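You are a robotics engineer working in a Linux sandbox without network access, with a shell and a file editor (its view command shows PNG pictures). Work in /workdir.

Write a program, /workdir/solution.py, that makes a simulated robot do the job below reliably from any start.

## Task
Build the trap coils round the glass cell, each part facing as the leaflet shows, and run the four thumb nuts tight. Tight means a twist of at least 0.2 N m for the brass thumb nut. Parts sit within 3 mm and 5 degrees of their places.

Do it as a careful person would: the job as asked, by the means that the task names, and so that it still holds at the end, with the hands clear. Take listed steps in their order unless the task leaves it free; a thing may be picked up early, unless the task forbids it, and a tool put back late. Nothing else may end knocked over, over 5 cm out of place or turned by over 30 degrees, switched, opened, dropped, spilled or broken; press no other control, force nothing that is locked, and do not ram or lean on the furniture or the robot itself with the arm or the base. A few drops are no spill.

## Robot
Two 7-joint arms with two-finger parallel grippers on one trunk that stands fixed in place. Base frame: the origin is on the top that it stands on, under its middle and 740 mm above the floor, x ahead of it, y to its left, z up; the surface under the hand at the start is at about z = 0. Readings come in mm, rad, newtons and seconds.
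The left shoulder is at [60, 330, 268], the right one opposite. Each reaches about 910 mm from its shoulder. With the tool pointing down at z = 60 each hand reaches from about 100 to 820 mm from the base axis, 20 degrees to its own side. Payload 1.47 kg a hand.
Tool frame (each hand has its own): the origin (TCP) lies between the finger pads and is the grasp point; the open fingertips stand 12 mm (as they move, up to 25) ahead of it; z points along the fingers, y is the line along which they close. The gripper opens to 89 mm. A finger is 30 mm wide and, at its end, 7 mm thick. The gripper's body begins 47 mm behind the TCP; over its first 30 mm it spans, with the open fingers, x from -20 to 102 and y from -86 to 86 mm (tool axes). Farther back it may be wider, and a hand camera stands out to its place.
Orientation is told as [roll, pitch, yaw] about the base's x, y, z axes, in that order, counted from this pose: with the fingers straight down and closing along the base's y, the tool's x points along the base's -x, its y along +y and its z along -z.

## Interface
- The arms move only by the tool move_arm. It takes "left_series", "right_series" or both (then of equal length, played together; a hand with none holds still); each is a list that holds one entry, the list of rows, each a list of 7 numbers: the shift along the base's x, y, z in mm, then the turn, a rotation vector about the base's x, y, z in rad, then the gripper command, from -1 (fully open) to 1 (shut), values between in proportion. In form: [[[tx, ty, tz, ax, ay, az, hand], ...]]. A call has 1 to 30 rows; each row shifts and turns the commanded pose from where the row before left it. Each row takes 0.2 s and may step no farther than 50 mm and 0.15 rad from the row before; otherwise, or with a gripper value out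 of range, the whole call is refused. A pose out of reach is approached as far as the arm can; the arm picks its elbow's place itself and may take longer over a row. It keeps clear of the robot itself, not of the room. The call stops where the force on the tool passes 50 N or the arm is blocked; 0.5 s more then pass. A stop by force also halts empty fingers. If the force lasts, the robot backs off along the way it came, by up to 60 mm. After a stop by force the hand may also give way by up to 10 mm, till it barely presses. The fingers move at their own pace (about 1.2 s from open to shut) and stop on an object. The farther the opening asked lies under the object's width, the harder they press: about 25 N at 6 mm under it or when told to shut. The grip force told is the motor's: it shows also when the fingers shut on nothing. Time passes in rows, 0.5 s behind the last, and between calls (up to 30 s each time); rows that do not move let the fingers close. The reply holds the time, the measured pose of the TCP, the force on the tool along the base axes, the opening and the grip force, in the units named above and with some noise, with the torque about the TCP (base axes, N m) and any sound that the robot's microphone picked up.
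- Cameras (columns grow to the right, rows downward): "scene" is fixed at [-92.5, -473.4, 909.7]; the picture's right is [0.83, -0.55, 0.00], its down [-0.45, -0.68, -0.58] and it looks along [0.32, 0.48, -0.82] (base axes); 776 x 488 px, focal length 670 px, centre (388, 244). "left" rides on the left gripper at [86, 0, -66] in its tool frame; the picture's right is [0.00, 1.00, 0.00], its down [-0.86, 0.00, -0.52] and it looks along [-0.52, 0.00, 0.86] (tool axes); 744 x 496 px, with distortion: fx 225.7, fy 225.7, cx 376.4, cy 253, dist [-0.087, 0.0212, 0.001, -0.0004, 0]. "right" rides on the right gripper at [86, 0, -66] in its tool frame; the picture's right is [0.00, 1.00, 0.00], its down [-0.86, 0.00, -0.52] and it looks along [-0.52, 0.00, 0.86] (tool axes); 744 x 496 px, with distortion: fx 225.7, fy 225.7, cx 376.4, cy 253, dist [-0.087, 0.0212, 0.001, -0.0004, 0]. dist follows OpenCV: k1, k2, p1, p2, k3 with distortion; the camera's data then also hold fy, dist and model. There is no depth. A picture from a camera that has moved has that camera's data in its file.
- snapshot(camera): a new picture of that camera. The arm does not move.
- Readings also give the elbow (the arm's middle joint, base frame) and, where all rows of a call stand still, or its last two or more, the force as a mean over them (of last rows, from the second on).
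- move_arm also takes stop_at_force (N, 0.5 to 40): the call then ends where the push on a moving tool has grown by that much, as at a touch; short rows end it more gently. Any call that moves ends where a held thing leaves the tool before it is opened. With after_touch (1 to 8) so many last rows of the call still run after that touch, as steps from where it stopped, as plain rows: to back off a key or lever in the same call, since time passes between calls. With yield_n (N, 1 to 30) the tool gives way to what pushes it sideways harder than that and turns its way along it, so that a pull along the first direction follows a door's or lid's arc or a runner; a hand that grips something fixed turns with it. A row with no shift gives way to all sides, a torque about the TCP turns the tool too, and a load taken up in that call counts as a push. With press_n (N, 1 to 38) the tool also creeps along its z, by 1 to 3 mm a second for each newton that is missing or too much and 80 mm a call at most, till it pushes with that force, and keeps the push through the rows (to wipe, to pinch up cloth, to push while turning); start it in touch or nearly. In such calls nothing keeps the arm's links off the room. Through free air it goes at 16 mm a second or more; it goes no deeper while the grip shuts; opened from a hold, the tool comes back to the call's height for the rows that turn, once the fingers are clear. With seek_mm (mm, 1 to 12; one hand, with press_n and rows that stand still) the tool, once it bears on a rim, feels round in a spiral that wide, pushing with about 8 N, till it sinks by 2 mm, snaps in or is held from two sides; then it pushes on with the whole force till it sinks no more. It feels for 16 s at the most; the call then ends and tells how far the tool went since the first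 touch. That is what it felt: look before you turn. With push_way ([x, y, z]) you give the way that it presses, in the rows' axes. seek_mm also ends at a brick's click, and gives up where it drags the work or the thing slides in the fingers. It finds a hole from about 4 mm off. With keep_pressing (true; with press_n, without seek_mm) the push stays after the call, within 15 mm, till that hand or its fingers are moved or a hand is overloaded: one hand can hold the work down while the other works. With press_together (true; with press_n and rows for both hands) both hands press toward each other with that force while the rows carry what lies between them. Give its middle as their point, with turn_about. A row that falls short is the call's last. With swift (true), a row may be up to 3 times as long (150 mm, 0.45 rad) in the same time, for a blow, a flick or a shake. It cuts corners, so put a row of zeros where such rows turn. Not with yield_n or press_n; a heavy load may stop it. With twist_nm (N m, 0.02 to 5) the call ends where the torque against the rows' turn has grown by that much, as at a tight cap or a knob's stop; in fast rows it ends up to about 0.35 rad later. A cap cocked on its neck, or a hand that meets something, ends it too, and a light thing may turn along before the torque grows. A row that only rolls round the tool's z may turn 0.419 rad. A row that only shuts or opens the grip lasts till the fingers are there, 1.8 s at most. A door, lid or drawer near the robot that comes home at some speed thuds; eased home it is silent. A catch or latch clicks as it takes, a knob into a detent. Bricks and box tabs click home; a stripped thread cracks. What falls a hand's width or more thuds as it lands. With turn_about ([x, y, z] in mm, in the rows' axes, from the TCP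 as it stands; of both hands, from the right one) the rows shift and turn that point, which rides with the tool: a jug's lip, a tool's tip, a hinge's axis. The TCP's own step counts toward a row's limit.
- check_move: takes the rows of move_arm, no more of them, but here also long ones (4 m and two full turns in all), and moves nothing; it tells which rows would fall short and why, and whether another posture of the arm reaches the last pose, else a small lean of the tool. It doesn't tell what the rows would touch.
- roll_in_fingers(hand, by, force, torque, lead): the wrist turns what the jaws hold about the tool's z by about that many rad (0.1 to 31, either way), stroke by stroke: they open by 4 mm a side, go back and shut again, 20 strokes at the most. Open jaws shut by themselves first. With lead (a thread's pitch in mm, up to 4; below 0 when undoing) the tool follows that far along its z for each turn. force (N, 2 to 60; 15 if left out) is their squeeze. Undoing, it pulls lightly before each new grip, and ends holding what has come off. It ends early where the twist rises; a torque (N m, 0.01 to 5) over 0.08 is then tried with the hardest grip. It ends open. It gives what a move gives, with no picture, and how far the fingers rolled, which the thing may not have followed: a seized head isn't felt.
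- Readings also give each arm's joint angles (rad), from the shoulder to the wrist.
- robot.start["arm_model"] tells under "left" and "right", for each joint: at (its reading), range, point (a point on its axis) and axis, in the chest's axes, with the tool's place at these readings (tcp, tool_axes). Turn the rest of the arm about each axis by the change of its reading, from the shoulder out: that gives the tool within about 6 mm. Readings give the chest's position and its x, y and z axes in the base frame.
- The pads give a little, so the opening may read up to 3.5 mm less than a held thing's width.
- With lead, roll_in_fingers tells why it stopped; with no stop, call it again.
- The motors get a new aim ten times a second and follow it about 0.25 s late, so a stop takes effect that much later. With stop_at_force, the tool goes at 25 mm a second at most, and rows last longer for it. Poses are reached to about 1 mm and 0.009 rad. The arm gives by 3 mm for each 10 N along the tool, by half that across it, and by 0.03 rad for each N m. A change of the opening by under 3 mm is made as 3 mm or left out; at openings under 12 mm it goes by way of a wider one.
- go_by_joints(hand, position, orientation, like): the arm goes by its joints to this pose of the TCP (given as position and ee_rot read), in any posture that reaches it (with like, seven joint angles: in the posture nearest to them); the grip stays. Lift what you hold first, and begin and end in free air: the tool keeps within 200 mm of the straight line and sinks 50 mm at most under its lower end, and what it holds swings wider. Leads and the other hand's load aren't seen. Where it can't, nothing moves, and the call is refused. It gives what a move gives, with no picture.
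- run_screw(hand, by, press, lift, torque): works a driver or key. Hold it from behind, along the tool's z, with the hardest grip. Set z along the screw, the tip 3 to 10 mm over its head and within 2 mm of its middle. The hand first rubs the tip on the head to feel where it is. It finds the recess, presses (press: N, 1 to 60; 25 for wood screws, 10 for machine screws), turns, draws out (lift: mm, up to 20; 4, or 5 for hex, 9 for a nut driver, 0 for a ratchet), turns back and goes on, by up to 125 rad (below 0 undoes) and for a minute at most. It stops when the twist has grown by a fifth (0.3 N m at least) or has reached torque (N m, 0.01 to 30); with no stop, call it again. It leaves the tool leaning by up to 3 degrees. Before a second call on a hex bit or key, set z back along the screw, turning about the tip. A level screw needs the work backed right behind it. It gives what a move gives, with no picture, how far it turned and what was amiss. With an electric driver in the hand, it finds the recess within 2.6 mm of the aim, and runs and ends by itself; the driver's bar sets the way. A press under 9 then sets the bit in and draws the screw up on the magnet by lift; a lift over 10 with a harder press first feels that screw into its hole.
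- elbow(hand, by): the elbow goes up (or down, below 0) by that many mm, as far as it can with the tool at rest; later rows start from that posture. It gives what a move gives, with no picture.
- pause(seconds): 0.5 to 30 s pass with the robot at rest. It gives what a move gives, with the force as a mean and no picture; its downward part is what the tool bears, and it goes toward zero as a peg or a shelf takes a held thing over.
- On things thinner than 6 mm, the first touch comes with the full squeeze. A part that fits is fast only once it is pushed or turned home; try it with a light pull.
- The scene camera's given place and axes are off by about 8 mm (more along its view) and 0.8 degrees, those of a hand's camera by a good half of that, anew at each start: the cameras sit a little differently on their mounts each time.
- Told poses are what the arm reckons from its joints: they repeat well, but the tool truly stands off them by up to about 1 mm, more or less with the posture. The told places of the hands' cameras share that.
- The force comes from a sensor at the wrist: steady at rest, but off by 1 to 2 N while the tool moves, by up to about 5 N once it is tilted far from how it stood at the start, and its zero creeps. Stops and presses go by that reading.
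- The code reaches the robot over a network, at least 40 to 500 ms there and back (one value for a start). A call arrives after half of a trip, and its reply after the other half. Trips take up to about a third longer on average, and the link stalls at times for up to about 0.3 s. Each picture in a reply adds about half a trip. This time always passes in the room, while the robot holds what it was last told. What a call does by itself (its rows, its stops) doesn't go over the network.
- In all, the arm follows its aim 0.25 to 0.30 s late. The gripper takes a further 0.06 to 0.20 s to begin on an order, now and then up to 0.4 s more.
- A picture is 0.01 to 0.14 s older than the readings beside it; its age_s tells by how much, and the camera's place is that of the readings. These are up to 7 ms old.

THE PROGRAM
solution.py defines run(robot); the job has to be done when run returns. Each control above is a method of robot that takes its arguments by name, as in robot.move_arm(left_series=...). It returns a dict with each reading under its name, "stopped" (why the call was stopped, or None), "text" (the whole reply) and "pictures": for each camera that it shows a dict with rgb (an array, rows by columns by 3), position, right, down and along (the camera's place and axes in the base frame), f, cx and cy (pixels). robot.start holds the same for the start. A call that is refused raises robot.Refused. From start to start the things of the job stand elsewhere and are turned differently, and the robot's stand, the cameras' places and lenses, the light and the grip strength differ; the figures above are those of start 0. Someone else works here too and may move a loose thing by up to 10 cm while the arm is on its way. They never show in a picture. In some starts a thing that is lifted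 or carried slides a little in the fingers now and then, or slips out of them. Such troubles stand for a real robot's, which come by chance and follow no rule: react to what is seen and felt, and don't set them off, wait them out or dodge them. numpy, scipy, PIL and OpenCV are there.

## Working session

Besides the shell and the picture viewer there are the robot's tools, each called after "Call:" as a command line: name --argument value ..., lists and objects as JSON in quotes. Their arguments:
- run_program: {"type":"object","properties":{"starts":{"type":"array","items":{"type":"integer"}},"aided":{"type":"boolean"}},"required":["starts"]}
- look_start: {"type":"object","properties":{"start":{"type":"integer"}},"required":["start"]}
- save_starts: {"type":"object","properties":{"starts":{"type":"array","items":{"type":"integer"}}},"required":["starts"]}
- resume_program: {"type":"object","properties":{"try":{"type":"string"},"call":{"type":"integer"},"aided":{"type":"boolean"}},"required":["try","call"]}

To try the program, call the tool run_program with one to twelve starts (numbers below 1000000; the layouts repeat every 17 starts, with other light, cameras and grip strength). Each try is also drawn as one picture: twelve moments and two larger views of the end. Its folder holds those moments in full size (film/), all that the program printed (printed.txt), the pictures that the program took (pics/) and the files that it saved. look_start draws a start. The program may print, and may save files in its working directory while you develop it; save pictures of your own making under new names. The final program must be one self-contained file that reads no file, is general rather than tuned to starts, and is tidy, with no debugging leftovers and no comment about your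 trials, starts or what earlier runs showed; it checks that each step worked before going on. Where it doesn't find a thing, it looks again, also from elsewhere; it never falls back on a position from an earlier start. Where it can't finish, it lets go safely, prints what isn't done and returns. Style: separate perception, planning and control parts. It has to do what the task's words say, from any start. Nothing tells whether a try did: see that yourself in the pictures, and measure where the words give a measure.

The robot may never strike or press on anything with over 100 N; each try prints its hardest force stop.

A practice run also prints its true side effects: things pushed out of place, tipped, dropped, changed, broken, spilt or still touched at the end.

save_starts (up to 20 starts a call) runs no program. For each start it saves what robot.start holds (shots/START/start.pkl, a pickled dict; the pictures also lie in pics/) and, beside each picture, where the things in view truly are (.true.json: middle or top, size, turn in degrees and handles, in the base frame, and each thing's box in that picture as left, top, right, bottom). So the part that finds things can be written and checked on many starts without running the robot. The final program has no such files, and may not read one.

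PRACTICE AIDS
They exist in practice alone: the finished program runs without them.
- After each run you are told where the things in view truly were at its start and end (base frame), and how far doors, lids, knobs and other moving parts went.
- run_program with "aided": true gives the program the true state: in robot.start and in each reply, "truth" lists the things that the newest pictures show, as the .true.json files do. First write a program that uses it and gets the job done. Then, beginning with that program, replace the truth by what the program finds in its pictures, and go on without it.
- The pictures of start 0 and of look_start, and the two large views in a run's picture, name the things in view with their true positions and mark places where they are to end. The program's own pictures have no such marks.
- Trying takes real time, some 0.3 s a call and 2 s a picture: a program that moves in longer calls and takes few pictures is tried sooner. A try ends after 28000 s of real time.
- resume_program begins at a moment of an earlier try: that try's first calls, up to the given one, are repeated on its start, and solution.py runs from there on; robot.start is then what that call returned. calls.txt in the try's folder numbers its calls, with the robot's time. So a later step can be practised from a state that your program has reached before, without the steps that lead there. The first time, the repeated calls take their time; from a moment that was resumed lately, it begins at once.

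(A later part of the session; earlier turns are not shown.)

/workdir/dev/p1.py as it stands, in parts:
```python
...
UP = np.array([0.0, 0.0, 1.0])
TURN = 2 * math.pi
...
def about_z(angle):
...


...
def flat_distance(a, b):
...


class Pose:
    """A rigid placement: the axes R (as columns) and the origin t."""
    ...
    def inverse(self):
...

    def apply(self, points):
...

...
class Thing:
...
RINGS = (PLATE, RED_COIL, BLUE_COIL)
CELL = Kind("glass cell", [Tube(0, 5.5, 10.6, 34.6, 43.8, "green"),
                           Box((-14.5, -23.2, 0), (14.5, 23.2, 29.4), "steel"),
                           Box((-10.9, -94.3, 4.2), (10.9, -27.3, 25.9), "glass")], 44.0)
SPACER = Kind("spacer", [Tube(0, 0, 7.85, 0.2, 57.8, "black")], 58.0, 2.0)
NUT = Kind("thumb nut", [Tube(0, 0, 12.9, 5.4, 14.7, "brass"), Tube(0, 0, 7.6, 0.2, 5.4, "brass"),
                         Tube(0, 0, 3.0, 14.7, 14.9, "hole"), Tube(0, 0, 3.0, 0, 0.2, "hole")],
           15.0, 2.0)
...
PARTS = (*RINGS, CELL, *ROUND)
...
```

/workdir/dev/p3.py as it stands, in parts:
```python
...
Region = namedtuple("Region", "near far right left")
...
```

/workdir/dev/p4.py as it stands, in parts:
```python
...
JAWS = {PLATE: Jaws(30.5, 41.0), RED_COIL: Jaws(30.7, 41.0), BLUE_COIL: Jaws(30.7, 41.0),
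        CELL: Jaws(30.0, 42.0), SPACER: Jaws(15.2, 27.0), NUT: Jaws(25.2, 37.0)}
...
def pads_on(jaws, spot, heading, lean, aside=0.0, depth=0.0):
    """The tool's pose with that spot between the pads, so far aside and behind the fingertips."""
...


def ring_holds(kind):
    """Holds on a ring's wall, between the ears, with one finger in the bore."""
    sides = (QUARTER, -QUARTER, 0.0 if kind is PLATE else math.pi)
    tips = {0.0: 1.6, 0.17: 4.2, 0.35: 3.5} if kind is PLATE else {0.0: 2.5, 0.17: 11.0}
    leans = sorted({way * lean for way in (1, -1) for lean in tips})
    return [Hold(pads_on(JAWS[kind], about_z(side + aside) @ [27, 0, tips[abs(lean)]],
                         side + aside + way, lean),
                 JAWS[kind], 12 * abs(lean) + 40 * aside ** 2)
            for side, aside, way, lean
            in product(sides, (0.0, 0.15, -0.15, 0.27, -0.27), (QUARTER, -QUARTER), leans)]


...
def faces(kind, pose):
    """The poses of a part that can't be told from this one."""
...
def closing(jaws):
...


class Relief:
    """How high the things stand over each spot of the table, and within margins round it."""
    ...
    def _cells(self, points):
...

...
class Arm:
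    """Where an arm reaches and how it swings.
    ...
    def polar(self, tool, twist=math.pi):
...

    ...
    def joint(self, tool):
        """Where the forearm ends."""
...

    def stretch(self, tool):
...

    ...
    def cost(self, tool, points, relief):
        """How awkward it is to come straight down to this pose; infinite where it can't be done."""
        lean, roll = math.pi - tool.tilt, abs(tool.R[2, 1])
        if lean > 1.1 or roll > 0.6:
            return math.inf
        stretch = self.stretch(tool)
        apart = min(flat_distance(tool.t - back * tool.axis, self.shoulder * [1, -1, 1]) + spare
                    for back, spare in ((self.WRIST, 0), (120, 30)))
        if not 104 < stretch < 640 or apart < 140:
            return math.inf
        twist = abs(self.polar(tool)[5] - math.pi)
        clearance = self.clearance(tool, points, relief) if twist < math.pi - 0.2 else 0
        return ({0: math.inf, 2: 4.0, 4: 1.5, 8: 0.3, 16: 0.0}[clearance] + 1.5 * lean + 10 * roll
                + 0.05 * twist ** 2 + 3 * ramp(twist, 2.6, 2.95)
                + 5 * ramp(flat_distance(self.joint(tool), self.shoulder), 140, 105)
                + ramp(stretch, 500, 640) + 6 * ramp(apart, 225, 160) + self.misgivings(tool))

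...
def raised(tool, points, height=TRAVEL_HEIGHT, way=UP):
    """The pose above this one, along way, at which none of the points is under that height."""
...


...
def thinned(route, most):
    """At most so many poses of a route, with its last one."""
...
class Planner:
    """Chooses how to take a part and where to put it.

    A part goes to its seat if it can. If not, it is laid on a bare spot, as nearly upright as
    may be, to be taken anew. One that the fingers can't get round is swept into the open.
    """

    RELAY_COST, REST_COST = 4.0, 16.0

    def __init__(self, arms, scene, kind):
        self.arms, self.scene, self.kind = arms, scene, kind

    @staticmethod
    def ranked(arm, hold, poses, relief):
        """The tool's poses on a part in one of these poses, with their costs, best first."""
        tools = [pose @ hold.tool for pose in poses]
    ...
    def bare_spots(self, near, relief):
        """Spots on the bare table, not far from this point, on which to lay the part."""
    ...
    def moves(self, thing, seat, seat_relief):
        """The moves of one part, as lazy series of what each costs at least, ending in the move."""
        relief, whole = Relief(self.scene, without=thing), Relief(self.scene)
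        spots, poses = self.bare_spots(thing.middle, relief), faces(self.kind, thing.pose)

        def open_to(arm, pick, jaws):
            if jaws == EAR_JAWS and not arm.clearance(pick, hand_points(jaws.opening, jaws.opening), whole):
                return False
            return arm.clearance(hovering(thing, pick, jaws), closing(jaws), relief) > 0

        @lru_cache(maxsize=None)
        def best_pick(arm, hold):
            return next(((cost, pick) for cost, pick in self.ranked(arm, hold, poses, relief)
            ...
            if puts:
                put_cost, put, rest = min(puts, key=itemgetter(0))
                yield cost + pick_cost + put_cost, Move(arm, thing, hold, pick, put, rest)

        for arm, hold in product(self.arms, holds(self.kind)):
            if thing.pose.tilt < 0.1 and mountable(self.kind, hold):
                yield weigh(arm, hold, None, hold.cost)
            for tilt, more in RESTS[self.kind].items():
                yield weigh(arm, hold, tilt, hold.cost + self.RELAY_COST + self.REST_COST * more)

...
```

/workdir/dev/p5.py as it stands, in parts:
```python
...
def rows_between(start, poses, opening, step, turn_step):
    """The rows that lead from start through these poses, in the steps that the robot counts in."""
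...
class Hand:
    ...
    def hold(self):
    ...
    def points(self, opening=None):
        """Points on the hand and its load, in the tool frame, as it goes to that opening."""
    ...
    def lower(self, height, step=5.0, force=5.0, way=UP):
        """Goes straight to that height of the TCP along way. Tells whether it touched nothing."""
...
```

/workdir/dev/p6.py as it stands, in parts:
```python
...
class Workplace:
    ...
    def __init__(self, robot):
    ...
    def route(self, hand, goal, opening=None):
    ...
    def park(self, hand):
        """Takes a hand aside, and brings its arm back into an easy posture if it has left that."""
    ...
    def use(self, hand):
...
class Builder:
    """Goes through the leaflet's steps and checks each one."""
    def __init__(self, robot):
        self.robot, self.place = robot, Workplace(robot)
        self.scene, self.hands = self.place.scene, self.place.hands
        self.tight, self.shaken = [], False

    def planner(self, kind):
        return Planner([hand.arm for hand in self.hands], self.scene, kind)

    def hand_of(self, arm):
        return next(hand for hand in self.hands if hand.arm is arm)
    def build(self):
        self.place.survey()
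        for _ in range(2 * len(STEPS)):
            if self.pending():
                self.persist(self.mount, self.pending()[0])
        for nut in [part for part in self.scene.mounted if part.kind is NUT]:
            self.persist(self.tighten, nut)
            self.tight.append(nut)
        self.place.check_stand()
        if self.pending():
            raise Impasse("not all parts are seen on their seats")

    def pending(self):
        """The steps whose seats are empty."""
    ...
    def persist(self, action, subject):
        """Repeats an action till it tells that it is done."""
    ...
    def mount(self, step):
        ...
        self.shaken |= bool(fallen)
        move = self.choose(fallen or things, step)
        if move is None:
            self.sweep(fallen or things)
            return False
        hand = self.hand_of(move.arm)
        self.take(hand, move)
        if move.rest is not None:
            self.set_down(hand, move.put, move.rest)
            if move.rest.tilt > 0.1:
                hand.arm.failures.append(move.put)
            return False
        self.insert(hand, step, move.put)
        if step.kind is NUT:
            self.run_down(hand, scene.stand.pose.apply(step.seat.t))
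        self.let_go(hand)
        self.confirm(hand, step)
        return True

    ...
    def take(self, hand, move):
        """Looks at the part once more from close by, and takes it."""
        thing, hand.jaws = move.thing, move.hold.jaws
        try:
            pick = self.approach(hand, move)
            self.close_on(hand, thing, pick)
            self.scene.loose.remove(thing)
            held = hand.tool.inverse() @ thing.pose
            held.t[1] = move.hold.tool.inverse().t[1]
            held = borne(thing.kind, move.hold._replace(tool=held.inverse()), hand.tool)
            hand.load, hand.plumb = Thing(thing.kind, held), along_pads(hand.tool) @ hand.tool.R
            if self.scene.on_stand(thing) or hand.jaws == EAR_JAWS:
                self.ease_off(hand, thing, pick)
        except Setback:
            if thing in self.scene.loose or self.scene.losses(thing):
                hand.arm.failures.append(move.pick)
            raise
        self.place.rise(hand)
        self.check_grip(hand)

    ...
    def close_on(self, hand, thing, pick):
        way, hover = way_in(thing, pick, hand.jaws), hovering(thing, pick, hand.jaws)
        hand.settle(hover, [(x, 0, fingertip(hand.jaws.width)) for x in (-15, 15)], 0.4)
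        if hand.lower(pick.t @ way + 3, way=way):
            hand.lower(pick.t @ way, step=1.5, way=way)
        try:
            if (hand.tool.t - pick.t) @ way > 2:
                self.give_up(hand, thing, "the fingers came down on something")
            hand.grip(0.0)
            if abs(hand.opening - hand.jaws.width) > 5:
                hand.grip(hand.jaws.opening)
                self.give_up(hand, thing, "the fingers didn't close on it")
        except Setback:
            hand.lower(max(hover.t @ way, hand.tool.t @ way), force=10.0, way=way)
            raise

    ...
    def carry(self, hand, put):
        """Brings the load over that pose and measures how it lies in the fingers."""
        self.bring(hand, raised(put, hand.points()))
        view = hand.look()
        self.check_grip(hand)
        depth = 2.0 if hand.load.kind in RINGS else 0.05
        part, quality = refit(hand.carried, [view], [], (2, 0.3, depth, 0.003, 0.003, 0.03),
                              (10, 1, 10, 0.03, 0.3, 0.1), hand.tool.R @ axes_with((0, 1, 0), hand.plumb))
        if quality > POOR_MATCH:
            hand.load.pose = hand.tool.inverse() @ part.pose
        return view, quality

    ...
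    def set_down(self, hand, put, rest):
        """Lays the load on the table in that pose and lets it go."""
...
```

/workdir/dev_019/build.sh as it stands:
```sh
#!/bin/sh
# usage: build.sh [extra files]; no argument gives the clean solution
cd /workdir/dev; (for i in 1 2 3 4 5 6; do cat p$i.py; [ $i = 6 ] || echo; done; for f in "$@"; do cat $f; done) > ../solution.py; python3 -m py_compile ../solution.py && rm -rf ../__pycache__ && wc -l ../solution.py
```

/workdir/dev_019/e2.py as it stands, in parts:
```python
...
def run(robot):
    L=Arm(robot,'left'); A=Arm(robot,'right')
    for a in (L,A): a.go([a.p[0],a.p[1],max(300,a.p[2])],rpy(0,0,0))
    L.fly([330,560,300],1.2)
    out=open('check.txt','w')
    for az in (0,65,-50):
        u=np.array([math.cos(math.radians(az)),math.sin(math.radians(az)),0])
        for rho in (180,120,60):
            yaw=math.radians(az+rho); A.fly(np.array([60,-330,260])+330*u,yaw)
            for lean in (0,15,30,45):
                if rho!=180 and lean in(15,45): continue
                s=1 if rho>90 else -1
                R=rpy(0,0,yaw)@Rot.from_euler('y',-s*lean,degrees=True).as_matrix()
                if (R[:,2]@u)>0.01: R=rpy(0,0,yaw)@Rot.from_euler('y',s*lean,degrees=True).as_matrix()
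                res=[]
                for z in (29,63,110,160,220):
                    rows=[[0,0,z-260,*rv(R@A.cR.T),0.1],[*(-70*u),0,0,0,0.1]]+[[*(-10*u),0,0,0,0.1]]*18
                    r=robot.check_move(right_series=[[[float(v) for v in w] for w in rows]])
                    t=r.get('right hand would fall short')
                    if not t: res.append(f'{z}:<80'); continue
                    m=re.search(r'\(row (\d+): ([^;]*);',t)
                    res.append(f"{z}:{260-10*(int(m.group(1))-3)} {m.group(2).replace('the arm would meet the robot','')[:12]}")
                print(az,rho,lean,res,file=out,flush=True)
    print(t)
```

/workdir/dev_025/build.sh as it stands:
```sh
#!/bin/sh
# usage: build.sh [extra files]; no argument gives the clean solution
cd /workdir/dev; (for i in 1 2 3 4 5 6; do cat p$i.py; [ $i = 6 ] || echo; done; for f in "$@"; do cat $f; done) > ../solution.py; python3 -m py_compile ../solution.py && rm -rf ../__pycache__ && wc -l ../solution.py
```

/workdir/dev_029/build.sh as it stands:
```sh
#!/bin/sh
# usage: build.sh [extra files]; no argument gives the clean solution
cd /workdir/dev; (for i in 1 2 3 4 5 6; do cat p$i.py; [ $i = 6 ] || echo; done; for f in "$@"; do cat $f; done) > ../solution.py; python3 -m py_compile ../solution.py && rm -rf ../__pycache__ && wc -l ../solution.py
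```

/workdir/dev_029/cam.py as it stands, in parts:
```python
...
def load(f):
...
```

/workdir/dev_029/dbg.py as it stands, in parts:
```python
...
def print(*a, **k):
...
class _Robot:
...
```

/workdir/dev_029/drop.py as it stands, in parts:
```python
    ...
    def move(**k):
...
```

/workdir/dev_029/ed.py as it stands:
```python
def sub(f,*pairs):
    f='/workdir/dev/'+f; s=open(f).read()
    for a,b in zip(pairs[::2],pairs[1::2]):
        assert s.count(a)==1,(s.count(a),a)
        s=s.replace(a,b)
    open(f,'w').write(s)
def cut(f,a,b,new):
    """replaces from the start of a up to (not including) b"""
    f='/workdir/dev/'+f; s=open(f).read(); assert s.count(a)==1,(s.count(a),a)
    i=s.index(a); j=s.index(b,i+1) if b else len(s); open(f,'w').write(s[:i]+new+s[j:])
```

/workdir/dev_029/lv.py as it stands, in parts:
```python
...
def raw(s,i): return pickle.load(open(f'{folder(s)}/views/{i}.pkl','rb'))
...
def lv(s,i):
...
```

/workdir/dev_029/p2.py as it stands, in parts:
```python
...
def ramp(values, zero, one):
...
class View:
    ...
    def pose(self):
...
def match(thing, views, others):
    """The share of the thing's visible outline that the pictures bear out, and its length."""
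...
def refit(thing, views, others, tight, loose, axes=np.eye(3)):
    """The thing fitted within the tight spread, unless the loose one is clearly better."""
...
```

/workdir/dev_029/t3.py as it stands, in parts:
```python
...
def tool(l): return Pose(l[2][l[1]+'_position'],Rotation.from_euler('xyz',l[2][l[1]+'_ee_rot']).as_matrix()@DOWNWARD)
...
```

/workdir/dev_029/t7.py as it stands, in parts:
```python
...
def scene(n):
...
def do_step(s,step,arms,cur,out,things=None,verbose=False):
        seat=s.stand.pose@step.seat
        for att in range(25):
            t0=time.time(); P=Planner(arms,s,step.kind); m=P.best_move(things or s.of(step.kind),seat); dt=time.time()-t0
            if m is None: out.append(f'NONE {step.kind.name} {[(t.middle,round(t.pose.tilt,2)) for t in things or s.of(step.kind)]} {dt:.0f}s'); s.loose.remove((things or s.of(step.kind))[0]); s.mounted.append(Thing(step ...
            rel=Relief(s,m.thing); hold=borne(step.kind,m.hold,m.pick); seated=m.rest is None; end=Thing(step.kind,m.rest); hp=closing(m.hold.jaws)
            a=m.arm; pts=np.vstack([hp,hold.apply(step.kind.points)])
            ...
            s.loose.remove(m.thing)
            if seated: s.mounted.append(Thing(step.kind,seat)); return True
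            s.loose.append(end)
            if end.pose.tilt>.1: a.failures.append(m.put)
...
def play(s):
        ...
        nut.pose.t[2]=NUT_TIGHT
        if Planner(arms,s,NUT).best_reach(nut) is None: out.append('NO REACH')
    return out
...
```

```bash
cd /workdir && cat > /tmp/e4.py <<'EOF'
exec(open('/workdir/dev/ed.py').read())
sub('p4.py', '+ 5 * ramp(flat_distance(self.joint(tool)', '+ 3 * ramp(flat_distance(self.joint(tool)',
 '{0.0: 1.6, 0.17: 4.2, 0.35: 3.5}', '{0.0: 1.6, 0.17: 3.8, 0.35: 3.5}',
 '''    may be, to be taken anew. One that the fingers can't get round is swept into the open.
''', '''    may be, to be taken anew; the more often it has been relaid, the less welcome that is. One
    that the fingers can't get round is swept into the open.
''',
 '''    def __init__(self, arms, scene, kind):
        self.arms, self.scene, self.kind = arms, scene, kind
''', '''    def __init__(self, arms, scene, kind, relaid):
        self.arms, self.scene, self.kind, self.relaid = arms, scene, kind, relaid
''',
 '''        spots, poses = self.bare_spots(thing.middle, relief), faces(self.kind, thing.pose)
''', '''        spots = self.bare_spots(seat.t if self.relaid else thing.middle, relief)
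        poses, relay_cost = faces(self.kind, thing.pose), self.RELAY_COST * (1 + 2 * self.relaid)
''',
 'hold.cost + self.RELAY_COST + self.REST_COST * more', 'hold.cost + relay_cost + self.REST_COST * more')
sub('p6.py', "self.tight, self.shaken = [], False", "self.tight, self.shaken, self.relaid = [], False, 0",
 "self.scene, kind)\n\n    def hand_of", "self.scene, kind, self.relaid)\n\n    def hand_of",
 '''            if self.pending():
                self.persist(''', '''            if self.pending():
                self.relaid = 0
                self.persist(''',
 '''            self.set_down(hand, move.put, move.rest)
''', '''            self.set_down(hand, move.put, move.rest)
            self.relaid += 1
''',
 '''            held.t[1] = move.hold.tool.inverse().t[1]
''', '''            held.t[1] = move.hold.tool.inverse().t[1]
            if thing.kind is CELL:
                held.R = move.hold.tool.R.T
''',
 '''        depth = 2.0 if hand.load.kind in RINGS else 0.05
        part, quality = refit(hand.carried, [view], [], (2, 0.3, depth, 0.003, 0.003, 0.03),
''', '''        depth, swivel = (2.0, 0.03) if hand.load.kind in RINGS else (0.05, 0.001)
        part, quality = refit(hand.carried, [view], [], (2, 0.3, depth, 0.003, 0.003, swivel),
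''',
 '''        if hand.lower(pick.t @ way + 3, way=way):
            hand.lower(pick.t @ way, step=1.5, way=way)
        try:
            if (hand.tool.t - pick.t) @ way > 2:
''', '''        height = pick.t @ way
        if hand.lower(height + 3, way=way) and hand.lower(height, step=1.5, way=way):
            if hand.tool.t @ way > height + 0.5:
                hand.lower(2 * height - hand.tool.t @ way, step=1.5, way=way)
        try:
            if hand.tool.t @ way > height + 2:
''')
EOF
python3 /tmp/e4.py; cat > /tmp/mk15.py <<'EOF'
exec(open('/workdir/dev/lv.py').read())
f='/workdir/runs/029_start66'
for i in range(12,25):
    d=raw(f,i); print(i,len(d['loose']),len(d['mounted']),d['clock'])
d=raw(f,18); pickle.dump(d['loose'],open('/tmp/scene15.pkl','wb')); print(pickle.load(open('/tmp/table1.pkl','rb')))
import shutil; shutil.copy('/tmp/table1.pkl','/tmp/table15.pkl')
EOF
python3 /tmp/mk15.py; sed -i 's/for att in range(25):/relaid=0\n        for att in range(25):/; s/P=Planner(arms,s,step.kind)/P=Planner(arms,s,step.kind,relaid)/; s/Planner(arms,s,NUT)/Planner(arms,s,NUT,0)/; s/            s.loose.append(end)/            s.loose.append(end); relaid+=1/' dev/t7.py; python3 dev/t7.py 15; cat dev/t8.py | head -40
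```

```text
12 16 0 101.3
13 16 0 105.9
14 16 0 138.1
15 16 0 142.7
16 16 0 152.5
17 16 0 164.3
18 16 0 181.8
19 15 0 198.5
20 15 0 221.7
21 15 1 236.7
22 14 1 253.1
23 14 1 268.1
24 14 2 282.4
(np.float64(-86.0), np.float64(714.0), np.float64(-422.0), np.float64(802.0))
{'copper plate': 926, 'red coil': 778, 'blue coil': 762, 'glass cell': 1162, 'spacer': 413, 'thumb nut': 819} 3.3954787254333496
15 9s
     glass cell [200. 552.  22.] t0 L w30.0 clear[16, 16] lean[0, 0] roll0.00 D187 RELAY [405. 300.  22.] t0  0s
     spacer [ 141. -245.   29.] t0 R w15.2 clear[16, 8] lean[30, 30] roll0.00 D189   2s
import sys
exec(open('/workdir/dev/t7.py').read().split("if __name__")[0])
rng=np.random.default_rng(int(sys.argv[1])); N=int(sys.argv[2])
cases=[(NUT,math.pi),(NUT,QUARTER),(NUT,.75),(NUT,0),(SPACER,QUARTER),(CELL,QUARTER),(CELL,0),(PLATE,0)]
for it in range(N):
    n=int(rng.choice([0,1,2,3,4,5,6,7,8,9,10,11,12,13,14,16])); s=scene(n); kind,tilt=cases[it%len(cases)]
    k=max(i for i,st in enumerate(STEPS) if st.kind is kind)
    for st in STEPS[:k]:
        s.loose.remove(s.of(st.kind)[0]); s.mounted.append(Thing(st.kind,s.stand.pose@st.seat))
    old=s.of(kind)[0]; s.loose.remove(old); rel=Relief(s)
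    for tries in range(1000):
        f=rng.random(); p=old.middle*f+(1-f)*s.stand.pose.t+np.append(rng.normal(0,60,2),0)
        floor=0; l=s.stand.pose.local(p)
        if abs(l[0])<70 and -64<l[1]<106: floor=BASE_TOP
        th=resting(kind,p,tilt,rng.random()*TURN,floor)
        if (th.points[:,2]>=rel.layers[0][rel._cells(th.points)]-0.6).all(): break
    s.loose.append(th); out=[]; arms,cur=fresh(); ok=do_step(s,STEPS[k],arms,cur,out,[th])
    print(n,kind.name,round(tilt,2),'floor',floor,'S',s.stand.pose.local(th.middle)[:2],'OK' if ok else 'FAIL',sum('RELAY' in o and 'NOROUTE' not in o for o in out),'relays',sum('NOROUTE' in o for o in out),'noroute',max([int(o.split()[-1][:-1]) for o in out if o[-1]=='s']+[0]),'s',flush=True)
    if not ok or len(out)>4: [print("      ",o) for o in out[:2]+out[2:][-1:]]
```

```bash
cd /workdir && sed -i 's/RELAY_COST, REST_COST = 4.0, 16.0/RELAY_COST, REST_COST = 5.0, 16.0/' dev/p4.py && cat > dev/t13.py <<'EOF'
# whole plans with every part moved by up to 10 cm (as the other worker may do)
import sys
exec(open('/workdir/dev/t7.py').read().split("if __name__")[0])
rng=np.random.default_rng(int(sys.argv[1]))
for n in [int(a) for a in sys.argv[2:]]:
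    s=scene(n)
    for th in [t for t in s.loose if t.kind in PARTS and t.pose.tilt<.1 and t.pose.t[2]<3]:
        rel=Relief(s,th)
        for k in range(50):
            a=rng.random()*TURN; new=Thing(th.kind,Pose(th.pose.t+rng.uniform(30,100)*about_z(a)[:,0],about_z(rng.uniform(-.5,.5))@th.pose.R))
            if (rel.layers[2][rel._cells(new.points)]==0).all() and new.points[:,0].min()>s.table.near+20: th.pose=new.pose; break
    t0=time.time(); out=play(s)
    print(n,f'{time.time()-t0:.0f}s','relays',sum('RELAY' in o and 'NOROUTE' not in o for o in out),'noroute',sum('NOROUTE' in o for o in out),flush=True); [print('    ',o) for o in out if o.startswith(('NO','LOOP'))]
EOF
(python3 dev/t7.py 15 0 1 2 3 4 5 6 7 > /tmp/t7a.txt 2>&1; python3 dev/t13.py 1 0 1 2 3 4 5 6 7 15 > /tmp/t13a.txt 2>&1) & (python3 dev/t7.py 8 9 10 11 12 13 14 16 > /tmp/t7b.txt 2>&1;  python3 dev/t13.py 2 8 9 10 11 12 13 14 15 16 > /tmp/t13b.txt 2>&1); wait; cat /tmp/t7a.txt /tmp/t7b.txt | cut -c1-130; cat /tmp/t13a.txt /tmp/t13b.txt
```

```text
{'copper plate': 926, 'red coil': 778, 'blue coil': 762, 'glass cell': 1162, 'spacer': 413, 'thumb nut': 819} 3.455869436264038
15 8s
     spacer [ 141. -245.   29.] t0 R w15.2 clear[16, 8] lean[30, 30] roll0.00 D189   2s
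0 6s
     spacer [ 399. -336.    8.] t90 R w15.2 clear[8, 16] lean[60, 30] roll0.00 D360 RELAY [ 405. -375.   29.] t0  2s
     thumb nut [ 235. -306.   11.] t43 R w25.2 clear[8, 16] lean[43, 0] roll0.00 D146 RELAY [ 240. -105.    7.] t0  0s
1 6s
     thumb nut [  90. -225.    8.] t0 R w25.2 clear[16, 16] lean[30, 30] roll0.00 D174 RELAY [150. -75.   7.] t0  2s
2 5s
     spacer [ 273. -424.    7.] t89 R w15.2 clear[8, 16] lean[59, 30] roll0.00 D232 RELAY [ 420. -390.   29.] t0  1s
3 5s
     thumb nut [ 164. -299.    8.] t0 R w25.2 clear[16, 16] lean[30, 30] roll0.00 D166 RELAY [ 330. -375.    7.] t0  2s
4 7s
     thumb nut [ 128. -226.    8.] t0 R w25.2 clear[16, 16] lean[15, 15] roll0.00 D121 RELAY [ 210. -105.    8.] t0  2s
5 5s
     thumb nut [ 135. -431.    8.] t0 R w25.2 clear[16, 16] lean[15, 15] roll0.00 D122 RELAY [ 330. -300.    8.] t0  1s
6 5s
     thumb nut [ 454. -244.   11.] t43 R w25.2 clear[8, 16] lean[28, 15] roll0.00 D462 RELAY [ 435. -105.    8.] t0  1s
7 3s
{'copper plate': 926, 'red coil': 778, 'blue coil': 762, 'glass cell': 1162, 'spacer': 413, 'thumb nut': 819} 3.3950729370117188
8 6s
     thumb nut [  91. -232.    8.] t0 R w25.2 clear[16, 16] lean[30, 30] roll0.00 D168 RELAY [150. -75.   7.] t0  2s
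9 5s
     spacer [ 156. -313.   29.] t0 R w15.2 clear[16, 8] lean[30, 30] roll0.00 D170   1s
10 5s
     spacer [ 133. -405.   29.] t0 R w15.2 clear[16, 8] lean[30, 30] roll0.00 D177   1s
11 4s
     glass cell [219. 315.  22.] t0 L w30.0 clear[16, 16] lean[30, 30] roll0.00 D123   0s
12 5s
     thumb nut [ 293. -160.   11.] t43 L w25.2 clear[8, 16] lean[43, 0] roll0.00 D334 RELAY [300. -75.   8.] t0  1s
13 8s
     spacer [ 485. -294.    8.] t90 R w15.2 clear[16, 16] lean[30, 60] roll0.00 D499 RELAY [ 270. -150.   29.] t0  1s
     thumb nut [87. -9.  8.] t0 L w25.2 clear[16, 16] lean[15, 15] roll0.00 D293 RELAY [150. -15.   8.] t0  1s
14 5s
     thumb nut [ 125. -435.    8.] t0 R w25.2 clear[16, 16] lean[15, 15] roll0.00 D121 RELAY [ 330. -300.    8.] t0  1s
16 12s
     spacer [ -10. -237.   29.] t0 R w15.2 clear[16, 8] lean[30, 30] roll0.00 D188  NOROUTE(False, False) 1s
     spacer [ -10. -237.   29.] t0 R w15.2 clear[16, 8] lean[30, 30] roll0.00 D183  NOROUTE(False, False) 2s
     spacer [ -10. -237.   29.] t0 R w15.2 clear[16, 8] lean[30, 30] roll0.00 D160  NOROUTE(False, False) 2s
     spacer [ -10. -237.   29.] t0 L w15.2 clear[16, 16] lean[30, 30] roll0.00 D457   2s
0 9s relays 2 noroute 0
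1 5s relays 1 noroute 0
2 5s relays 1 noroute 0
3 4s relays 1 noroute 0
4 4s relays 0 noroute 0
5 4s relays 0 noroute 0
6 4s relays 1 noroute 0
7 4s relays 1 noroute 0
15 8s relays 1 noroute 0
8 8s relays 1 noroute 0
9 4s relays 1 noroute 0
10 5s relays 0 noroute 0
11 4s relays 0 noroute 0
12 6s relays 2 noroute 0
13 7s relays 2 noroute 0
14 5s relays 1 noroute 0
15 9s relays 2 noroute 0
16 12s relays 1 noroute 3
```

```bash
cd /workdir && cat > dev/x4.py <<'EOF'

def run(robot):
    b = Builder(_Robot(robot)); L, h = b.hands; b.scene.table = Region(-70, 730, -700, 600)
    b.place.use(h); b.place.park(h); b.place.use(h)
    out = []
    for kind, r, bearing in ((SPACER, 97, 0.2), (NUT, 108, 0.3), (NUT, 140, 0.8), (SPACER, 120, 1.9), (NUT, 180, 0.0)):
        spot = h.arm.shoulder * [1, 1, 0] + r * about_z(bearing)[:, 0]; jaws = JAWS[kind]; rel = Relief(b.scene)
        for lean in (0, 15, -15, 30, -30, 45, -45):
            for k in range(12):
                yaw = bearing + k * TURN / 12
                pick = pads_on(jaws, spot + (45 if kind is SPACER else 10.3) * UP, yaw, math.radians(lean), 0, 4)
                cost = h.arm.cost(pick, closing(jaws), rel)
                if cost == math.inf: continue
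                top = raised(pick, closing(jaws)); fetch = b.place.route(h, top, jaws.opening)
                if not fetch: verdict = 'noroute'; n = 0
                else:
                    poses = thinned(fetch, 12) + [pick]; n = len(poses)
                    rows = rows_between(h.aim, poses, jaws.opening, math.inf, math.inf)
                    a = robot.check_move(right_series=[rows]); verdict = ' '.join(v for x, v in a.items() if 'fall' in x)[:170]
                out.append(f"{kind.name[:6]} r{r} lean{lean} k{k} tw{h.arm.polar(pick)[5]:.1f} cost{cost:.1f} D{h.arm.stretch(pick):.0f} flat{flat_distance(h.arm.joint(pick), h.arm.shoulder):.0f} Dtop{h.arm.stretch(top):.0f} n{n} {verdict}")
    open('checks.txt', 'w').write('\n'.join(out))
EOF
sh dev/build.sh dbg.py x4.py
```

```text
2550 ../solution.py
```

Call:
run_program --starts '[9]' --aided true

```text
start 9: the program ran to its end; ended at 23 s after 71 calls; force stops 0; side effects: none; picture: runs/033_start9/film.png
truly, at the start (base frame, mm): coil stand middle [389.0, 89.0, 57.0], turned -58.0 degrees; copper cooling plate middle [155.0, 227.0, 4.0], turned 7.0 degrees; red coil middle [134.0, 5.0, 10.0], turned -169.0 degrees; glass vacuum cell middle [241.0, 453.0, 22.0], turned 98.0 degrees; blue coil middle [397.0, -110.0, 10.0], turned -27.0 degrees; copper cooling plate middle [420.0, 302.0, 4.0], turned -78.0 degrees; black spacer middle [400.0, -233.0, 37.0], turned -167.0 degrees; black spacer middle [156.0, -312.0, 29.0], turned 71.0 degrees; black spacer middle [506.0, -218.0, 29.0], turned -51.0 degrees; black spacer middle [290.0, -361.0, 29.0], turned -92.0 degrees; brass thumb nut middle [91.0, -163.0, 8.0], turned -21.0 degrees; brass thumb nut middle [331.0,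 -332.0, 8.0], turned 168.0 degrees; brass thumb nut middle [566.0, -261.0, 8.0], turned -5.0 degrees; brass thumb nut middle [442.0, -388.0, 8.0], turned 67.0 degrees; coil leaflet middle [617.0, 116.0, 133.0], turned -90.0 degrees; peg board middle [340.0, -245.0, 12.0], turned -90.0 degrees
truly, at the end (base frame, mm): coil stand middle [389.0, 89.0, 57.0], turned -58.0 degrees; copper cooling plate middle [155.0, 227.0, 4.0], turned 7.0 degrees; red coil middle [134.0, 5.0, 10.0], turned -169.0 degrees; glass vacuum cell middle [241.0, 453.0, 22.0], turned 98.0 degrees; blue coil middle [397.0, -110.0, 10.0], turned -27.0 degrees; copper cooling plate middle [420.0, 302.0, 4.0], turned -78.0 degrees; black spacer middle [400.0, -233.0, 37.0], turned -167.0 degrees; black spacer middle [156.0, -312.0, 29.0], turned 71.0 degrees; black spacer middle [506.0, -218.0, 29.0], turned -51.0 degrees; black spacer middle [290.0, -361.0, 29.0], turned -92.0 degrees; brass thumb nut middle [91.0, -163.0, 8.0], turned -21.0 degrees; brass thumb nut middle [331.0, -332.0, 8.0], turned 168.0 degrees; brass thumb nut middle [566.0, -261.0, 8.0], turned -5.0 degrees; brass thumb nut middle [442.0, -388.0, 8.0], turned 67.0 degrees; splitter cube middle [239.0, -832.0, 45.0], turned -90.0 degrees; mirror mount middle [171.0, -832.0, 49.0], turned -90.0 degrees
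```

```bash
cd /workdir && sed -E 's/the arm would meet //; s/another posture of the arm reaches the last pose/OTHER/' runs/033_start9/checks.txt | cut -c1-170
```

```text
spacer r97 lean30 k2 tw0.4 cost2.7 D140 flat133 Dtop195 n13 row 12, 13 (row 12: the robot's body; short by 24.0 mm and 0.07 rad; no clear posture reaches the last pose fr
spacer r97 lean30 k10 tw5.9 cost2.7 D140 flat133 Dtop195 n10 row 9, 10 (row 9: the robot's body; short by 24.0 mm and 0.157 rad; no clear posture reaches the last pose fr
spacer r97 lean-30 k4 tw2.7 cost1.4 D140 flat133 Dtop195 n10 row 9, 10 (row 9: the robot's body; short by 22.0 mm and 0.035 rad; no clear posture reaches the last pose fr
spacer r97 lean-30 k5 tw2.9 cost0.8 D164 flat157 Dtop215 n11 row 11 (row 11: the robot's body; short by 37.0 mm and 0.0 rad; no clear posture reaches the last pose from h
spacer r97 lean-30 k6 tw3.1 cost0.8 D172 flat165 Dtop222 n11 
spacer r97 lean-30 k7 tw3.4 cost0.8 D164 flat157 Dtop215 n8 row 8 (row 8: the robot's body; short by 34.0 mm and 0.0 rad; no clear posture reaches the last pose from here
spacer r97 lean-30 k8 tw3.6 cost1.4 D140 flat133 Dtop195 n10 row 9, 10 (row 9: the robot's body; short by 13.0 mm and 0.122 rad; no clear posture reaches the last pose fr
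spacer r97 lean45 k2 tw0.3 cost3.3 D197 flat196 Dtop229 n11 row 10, 11 (row 10: the robot's body; short by 18.0 mm and 0.035 rad; no clear posture reaches the last pose f
spacer r97 lean45 k10 tw5.9 cost3.3 D197 flat196 Dtop229 n10 row 9, 10 (row 9: the robot's body; short by 20.0 mm and 0.105 rad; no clear posture reaches the last pose fr
spacer r97 lean-45 k4 tw2.8 cost1.2 D197 flat196 Dtop233 n11 row 10, 11 (row 10: the robot's body; short by 21.0 mm and 0.07 rad; no clear posture reaches the last pose f
spacer r97 lean-45 k5 tw3.0 cost1.2 D224 flat223 Dtop258 n12 row 12 (row 12: the robot's body; short by 32.0 mm and 0.0 rad; no clear posture reaches the last pose from h
spacer r97 lean-45 k6 tw3.1 cost1.2 D234 flat233 Dtop267 n13 
spacer r97 lean-45 k7 tw3.3 cost1.2 D224 flat223 Dtop258 n9 row 9 (row 9: the robot's body; short by 29.0 mm and 0.0 rad; no clear posture reaches the last pose from here
spacer r97 lean-45 k8 tw3.5 cost1.2 D197 flat196 Dtop233 n11 row 10, 11 (row 10: the robot's body; short by 5.0 mm and 0.052 rad; no clear posture reaches the last pose f
thumb  r108 lean-15 k6 tw3.1 cost4.9 D106 flat104 Dtop185 n11 
thumb  r140 lean15 k1 tw0.4 cost3.3 D131 flat129 Dtop199 n13 row 13 (row 13: the robot's body; short by 22.0 mm and 0.0 rad; OTHER)
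thumb  r140 lean15 k2 tw0.7 cost3.5 D111 flat110 Dtop184 n12 
thumb  r140 lean15 k10 tw5.6 cost3.5 D111 flat110 Dtop184 n11 
thumb  r140 lean15 k11 tw5.9 cost3.3 D131 flat129 Dtop199 n12 
thumb  r140 lean-15 k4 tw2.4 cost3.3 D111 flat110 Dtop184 n9 
thumb  r140 lean-15 k5 tw2.8 cost1.3 D131 flat129 Dtop199 n8 
thumb  r140 lean-15 k6 tw3.1 cost0.7 D137 flat136 Dtop205 n8 
thumb  r140 lean-15 k7 tw3.5 cost1.3 D131 flat129 Dtop199 n10 
thumb  r140 lean-15 k8 tw3.9 cost3.3 D111 flat110 Dtop184 n11 
spacer r120 lean15 k1 tw0.3 cost9.2 D122 flat110 Dtop187 n12 row 11, 12 (row 11: the robot's body; short by 18.0 mm and 0.0 rad; no clear posture reaches the last pose fr
spacer r120 lean-15 k5 tw2.8 cost3.3 D122 flat110 Dtop187 n12 
spacer r120 lean-15 k6 tw3.1 cost2.5 D129 flat116 Dtop192 n13 
spacer r120 lean-15 k7 tw3.5 cost3.3 D122 flat110 Dtop187 n13 
spacer r120 lean30 k1 tw0.2 cost3.7 D185 flat179 Dtop231 n13 row 11, 12 (row 11: the robot's body; short by 32.0 mm and 0.035 rad; OTHER)
spacer r120 lean30 k2 tw0.5 cost1.6 D158 flat152 Dtop207 n13 row 13 (row 13: the robot's body; short by 45.0 mm and 0.0 rad; no clear posture reaches the last pose from h
spacer r120 lean30 k3 tw0.7 cost4.0 D115 flat110 Dtop173 n13 row 12, 13 (row 12: the robot's body; short by 33.0 mm and 0.07 rad; no clear posture reaches the last pose f
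spacer r120 lean30 k9 tw5.6 cost4.0 D115 flat110 Dtop173 n13 row 12, 13 (row 12: the robot's body; short by 28.0 mm and 0.192 rad; no clear posture reaches the last pose 
spacer r120 lean30 k10 tw5.8 cost1.6 D158 flat152 Dtop207 n11 
spacer r120 lean-30 k3 tw2.4 cost3.7 D115 flat110 Dtop173 n12 row 11, 12 (row 11: the robot's body; short by 30.0 mm and 0.07 rad; no clear posture reaches the last pose 
spacer r120 lean-30 k4 tw2.6 cost0.8 D158 flat152 Dtop207 n12 
spacer r120 lean-30 k7 tw3.4 cost0.8 D185 flat179 Dtop231 n10 
spacer r120 lean-30 k8 tw3.6 cost0.8 D158 flat152 Dtop207 n11 row 10, 11 (row 10: the robot's body; short by 27.0 mm and 0.279 rad; no clear posture reaches the last pose
spacer r120 lean-30 k9 tw3.9 cost3.7 D115 flat110 Dtop173 n13 row 12, 13 (row 12: the robot's body; short by 18.0 mm and 0.314 rad; no clear posture reaches the last pose
spacer r120 lean45 k1 tw0.2 cost4.5 D246 flat245 Dtop273 n0 noroute
spacer r120 lean45 k2 tw0.4 cost2.8 D214 flat213 Dtop242 n11 row 11 (row 11: the robot's body; short by 39.0 mm and 0.0 rad; no clear posture reaches the last pose from h
spacer r120 lean45 k3 tw0.6 cost1.8 D165 flat164 Dtop197 n11 row 10, 11 (row 10: the robot's body; short by 12.0 mm and 0.017 rad; no clear posture reaches the last pose 
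spacer r120 lean45 k9 tw5.7 cost1.8 D165 flat164 Dtop197 n13 row 12, 13 (row 12: the robot's body; short by 16.0 mm and 0.105 rad; no clear posture reaches the last pose 
spacer r120 lean45 k10 tw5.9 cost2.8 D214 flat213 Dtop242 n11 
spacer r120 lean-45 k3 tw2.6 cost1.5 D165 flat164 Dtop201 n12 row 11, 12 (row 11: the robot's body; short by 31.0 mm and 0.087 rad; no clear posture reaches the last pose
spacer r120 lean-45 k4 tw2.7 cost1.2 D214 flat213 Dtop246 n13 
spacer r120 lean-45 k7 tw3.3 cost1.2 D246 flat245 Dtop277 n0 noroute
spacer r120 lean-45 k8 tw3.5 cost1.2 D214 flat213 Dtop246 n0 noroute
spacer r120 lean-45 k9 tw3.7 cost1.5 D165 flat164 Dtop201 n13 row 12, 13 (row 12: the robot's body; short by 18.0 mm and 0.332 rad; no clear posture reaches the last pose
thumb  r180 lean0 k1 tw0.5 cost3.8 D104 flat104 Dtop173 n13 row 13 (row 13: joint 4, 7 at its end (1 is at the shoulder); short by 53.0 mm and 0.0 rad; OTHER)
thumb  r180 lean0 k2 tw1.0 cost3.5 D104 flat104 Dtop173 n11 
thumb  r180 lean0 k3 tw1.6 cost3.4 D104 flat104 Dtop173 n9 
thumb  r180 lean0 k4 tw2.1 cost3.4 D104 flat104 Dtop173 n8 
thumb  r180 lean0 k5 tw2.6 cost3.3 D104 flat104 Dtop173 n10 
thumb  r180 lean0 k6 tw3.1 cost3.3 D104 flat104 Dtop173 n9 
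thumb  r180 lean0 k7 tw3.7 cost3.3 D104 flat104 Dtop173 n10 
thumb  r180 lean0 k8 tw4.2 cost3.4 D104 flat104 Dtop173 n8 
thumb  r180 lean0 k9 tw4.7 cost3.4 D104 flat104 Dtop173 n9 
thumb  r180 lean0 k10 tw5.2 cost3.5 D104 flat104 Dtop173 n11 
thumb  r180 lean0 k11 tw5.8 cost3.8 D104 flat104 Dtop173 n13 
thumb  r180 lean15 k1 tw0.4 cost2.2 D170 flat169 Dtop227 n11 
thumb  r180 lean15 k2 tw0.8 cost0.7 D149 flat148 Dtop208 n10 
thumb  r180 lean15 k3 tw1.2 cost2.5 D117 flat117 Dtop182 n13 
thumb  r180 lean15 k9 tw5.1 cost2.5 D117 flat117 Dtop182 n10 
thumb  r180 lean15 k10 tw5.5 cost0.7 D149 flat148 Dtop208 n12 
thumb  r180 lean15 k11 tw5.9 cost2.2 D170 flat169 Dtop227 n10 
thumb  r180 lean-15 k3 tw1.9 cost2.4 D117 flat117 Dtop182 n8 
thumb  r180 lean-15 k4 tw2.4 cost0.4 D149 flat148 Dtop208 n12 
thumb  r180 lean-15 k5 tw2.8 cost0.4 D170 flat169 Dtop227 n10 
thumb  r180 lean-15 k6 tw3.1 cost0.4 D177 flat176 Dtop233 n8 
thumb  r180 lean-15 k7 tw3.5 cost0.4 D170 flat169 Dtop227 n12 
thumb  r180 lean-15 k8 tw3.9 cost0.4 D149 flat148 Dtop208 n9 
thumb  r180 lean-15 k9 tw4.3 cost2.4 D117 flat117 Dtop182 n10 
```

```bash
cd /workdir && cat > /tmp/t22.py <<'EOF'
exec(open('/workdir/dev/lv.py').read())
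arm=Arm(-1); B={97:.2,108:.3,140:.8,120:1.9,180:0.}
rows=[]
for l in open('/workdir/runs/033_start9/checks.txt'):
    m=re.match(r'(\w+) +r(\d+) lean(-?\d+) k(\d+) tw([\d.]+) .* n(\d+) ?(.*)',l)
    kind=SPACER if m[1]=='spacer' else NUT; r=int(m[2]); b=B[r]; jaws=JAWS[kind]
    if 'noroute' in l: continue
    spot=arm.shoulder*[1,1,0]+r*about_z(b)[:,0]
    pick=pads_on(jaws,spot+(45 if kind is SPACER else 10.3)*UP,b+int(m[4])*TURN/12,math.radians(int(m[3])),0,4)
    P=pick.apply(closing(jaws)); d=np.hypot(*(P-arm.shoulder).T[:2]); 
    top=raised(pick,closing(jaws)); 
    rows.append((d.min(),P[d.argmin(),2],m[1],r,m[3],m[4],m[5],'body' in l, re.findall(r'short by ([\d.]+)',l)))
for r in sorted(rows): print('%.0f z%.0f'%r[:2],*r[2:])
EOF
python3 /tmp/t22.py
```

```text
49 z143 spacer 120 15 1 0.3 True ['18.0']
59 z98 spacer 120 30 3 0.7 True ['33.0']
59 z98 spacer 120 -30 9 3.9 True ['18.0']
59 z98 spacer 120 30 9 5.6 True ['28.0']
59 z98 spacer 120 -30 3 2.4 True ['30.0']
63 z98 spacer 97 -30 4 2.7 True ['22.0']
63 z98 spacer 97 30 10 5.9 True ['24.0']
63 z98 spacer 97 -30 8 3.6 True ['13.0']
63 z98 spacer 97 30 2 0.4 True ['24.0']
63 z94 spacer 120 -45 9 3.7 True ['18.0']
63 z94 spacer 120 45 3 0.6 True ['12.0']
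63 z94 spacer 120 -45 3 2.6 True ['31.0']
63 z94 spacer 120 45 9 5.7 True ['16.0']
67 z109 thumb 140 15 1 0.4 True ['22.0']
67 z109 thumb 140 15 11 5.9 False []
67 z161 spacer 120 30 1 0.2 True ['32.0']
72 z61 spacer 97 -45 4 2.8 True ['21.0']
72 z61 spacer 97 45 10 5.9 True ['20.0']
72 z61 spacer 97 -45 8 3.5 True ['5.0']
72 z61 spacer 97 45 2 0.3 True ['18.0']
75 z49 spacer 97 -30 7 3.4 True ['34.0']
75 z49 spacer 97 -30 5 2.9 True ['37.0']
76 z53 spacer 97 -45 5 3.0 True ['32.0']
76 z53 spacer 97 -45 7 3.3 True ['29.0']
82 z98 spacer 120 -30 4 2.6 False []
82 z98 spacer 120 30 10 5.8 False []
82 z98 spacer 120 30 2 0.5 True ['45.0']
82 z98 spacer 120 -30 8 3.6 True ['27.0']
82 z49 spacer 97 -30 6 3.1 False []
84 z53 spacer 97 -45 6 3.1 False []
86 z65 thumb 140 15 2 0.7 False []
86 z65 thumb 140 -15 4 2.4 False []
86 z65 thumb 140 15 10 5.6 False []
86 z65 thumb 140 -15 8 3.9 False []
87 z191 thumb 180 0 1 0.5 False ['53.0']
87 z191 thumb 180 0 11 5.8 False []
93 z10 thumb 108 -15 6 3.1 False []
93 z94 spacer 120 45 10 5.9 False []
93 z94 spacer 120 -45 4 2.7 False []
93 z94 spacer 120 45 2 0.4 True ['39.0']
94 z152 spacer 120 -15 5 2.8 False []
94 z152 spacer 120 -15 7 3.5 False []
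97 z49 spacer 120 -30 7 3.4 False []
105 z45 spacer 120 -15 6 3.1 False []
105 z109 thumb 180 15 1 0.4 False []
105 z109 thumb 180 15 11 5.9 False []
112 z118 thumb 140 -15 5 2.8 False []
112 z118 thumb 140 -15 7 3.5 False []
114 z116 thumb 180 0 3 1.6 False []
114 z116 thumb 180 0 9 4.7 False []
114 z79 thumb 180 -15 3 1.9 False []
114 z79 thumb 180 -15 9 4.3 False []
114 z79 thumb 180 15 3 1.2 False []
114 z79 thumb 180 15 9 5.1 False []
115 z116 thumb 180 0 4 2.1 False []
115 z116 thumb 180 0 8 4.2 False []
115 z116 thumb 180 0 10 5.2 False []
115 z116 thumb 180 0 2 1.0 False []
124 z191 thumb 180 0 5 2.6 False []
124 z191 thumb 180 0 7 3.7 False []
124 z65 thumb 180 -15 4 2.4 False []
124 z65 thumb 180 15 2 0.8 False []
124 z65 thumb 180 -15 8 3.9 False []
124 z65 thumb 180 15 10 5.5 False []
125 z10 thumb 140 -15 6 3.1 False []
132 z321 thumb 180 0 6 3.1 False []
150 z118 thumb 180 -15 5 2.8 False []
150 z118 thumb 180 -15 7 3.5 False []
165 z10 thumb 180 -15 6 3.1 False []
```

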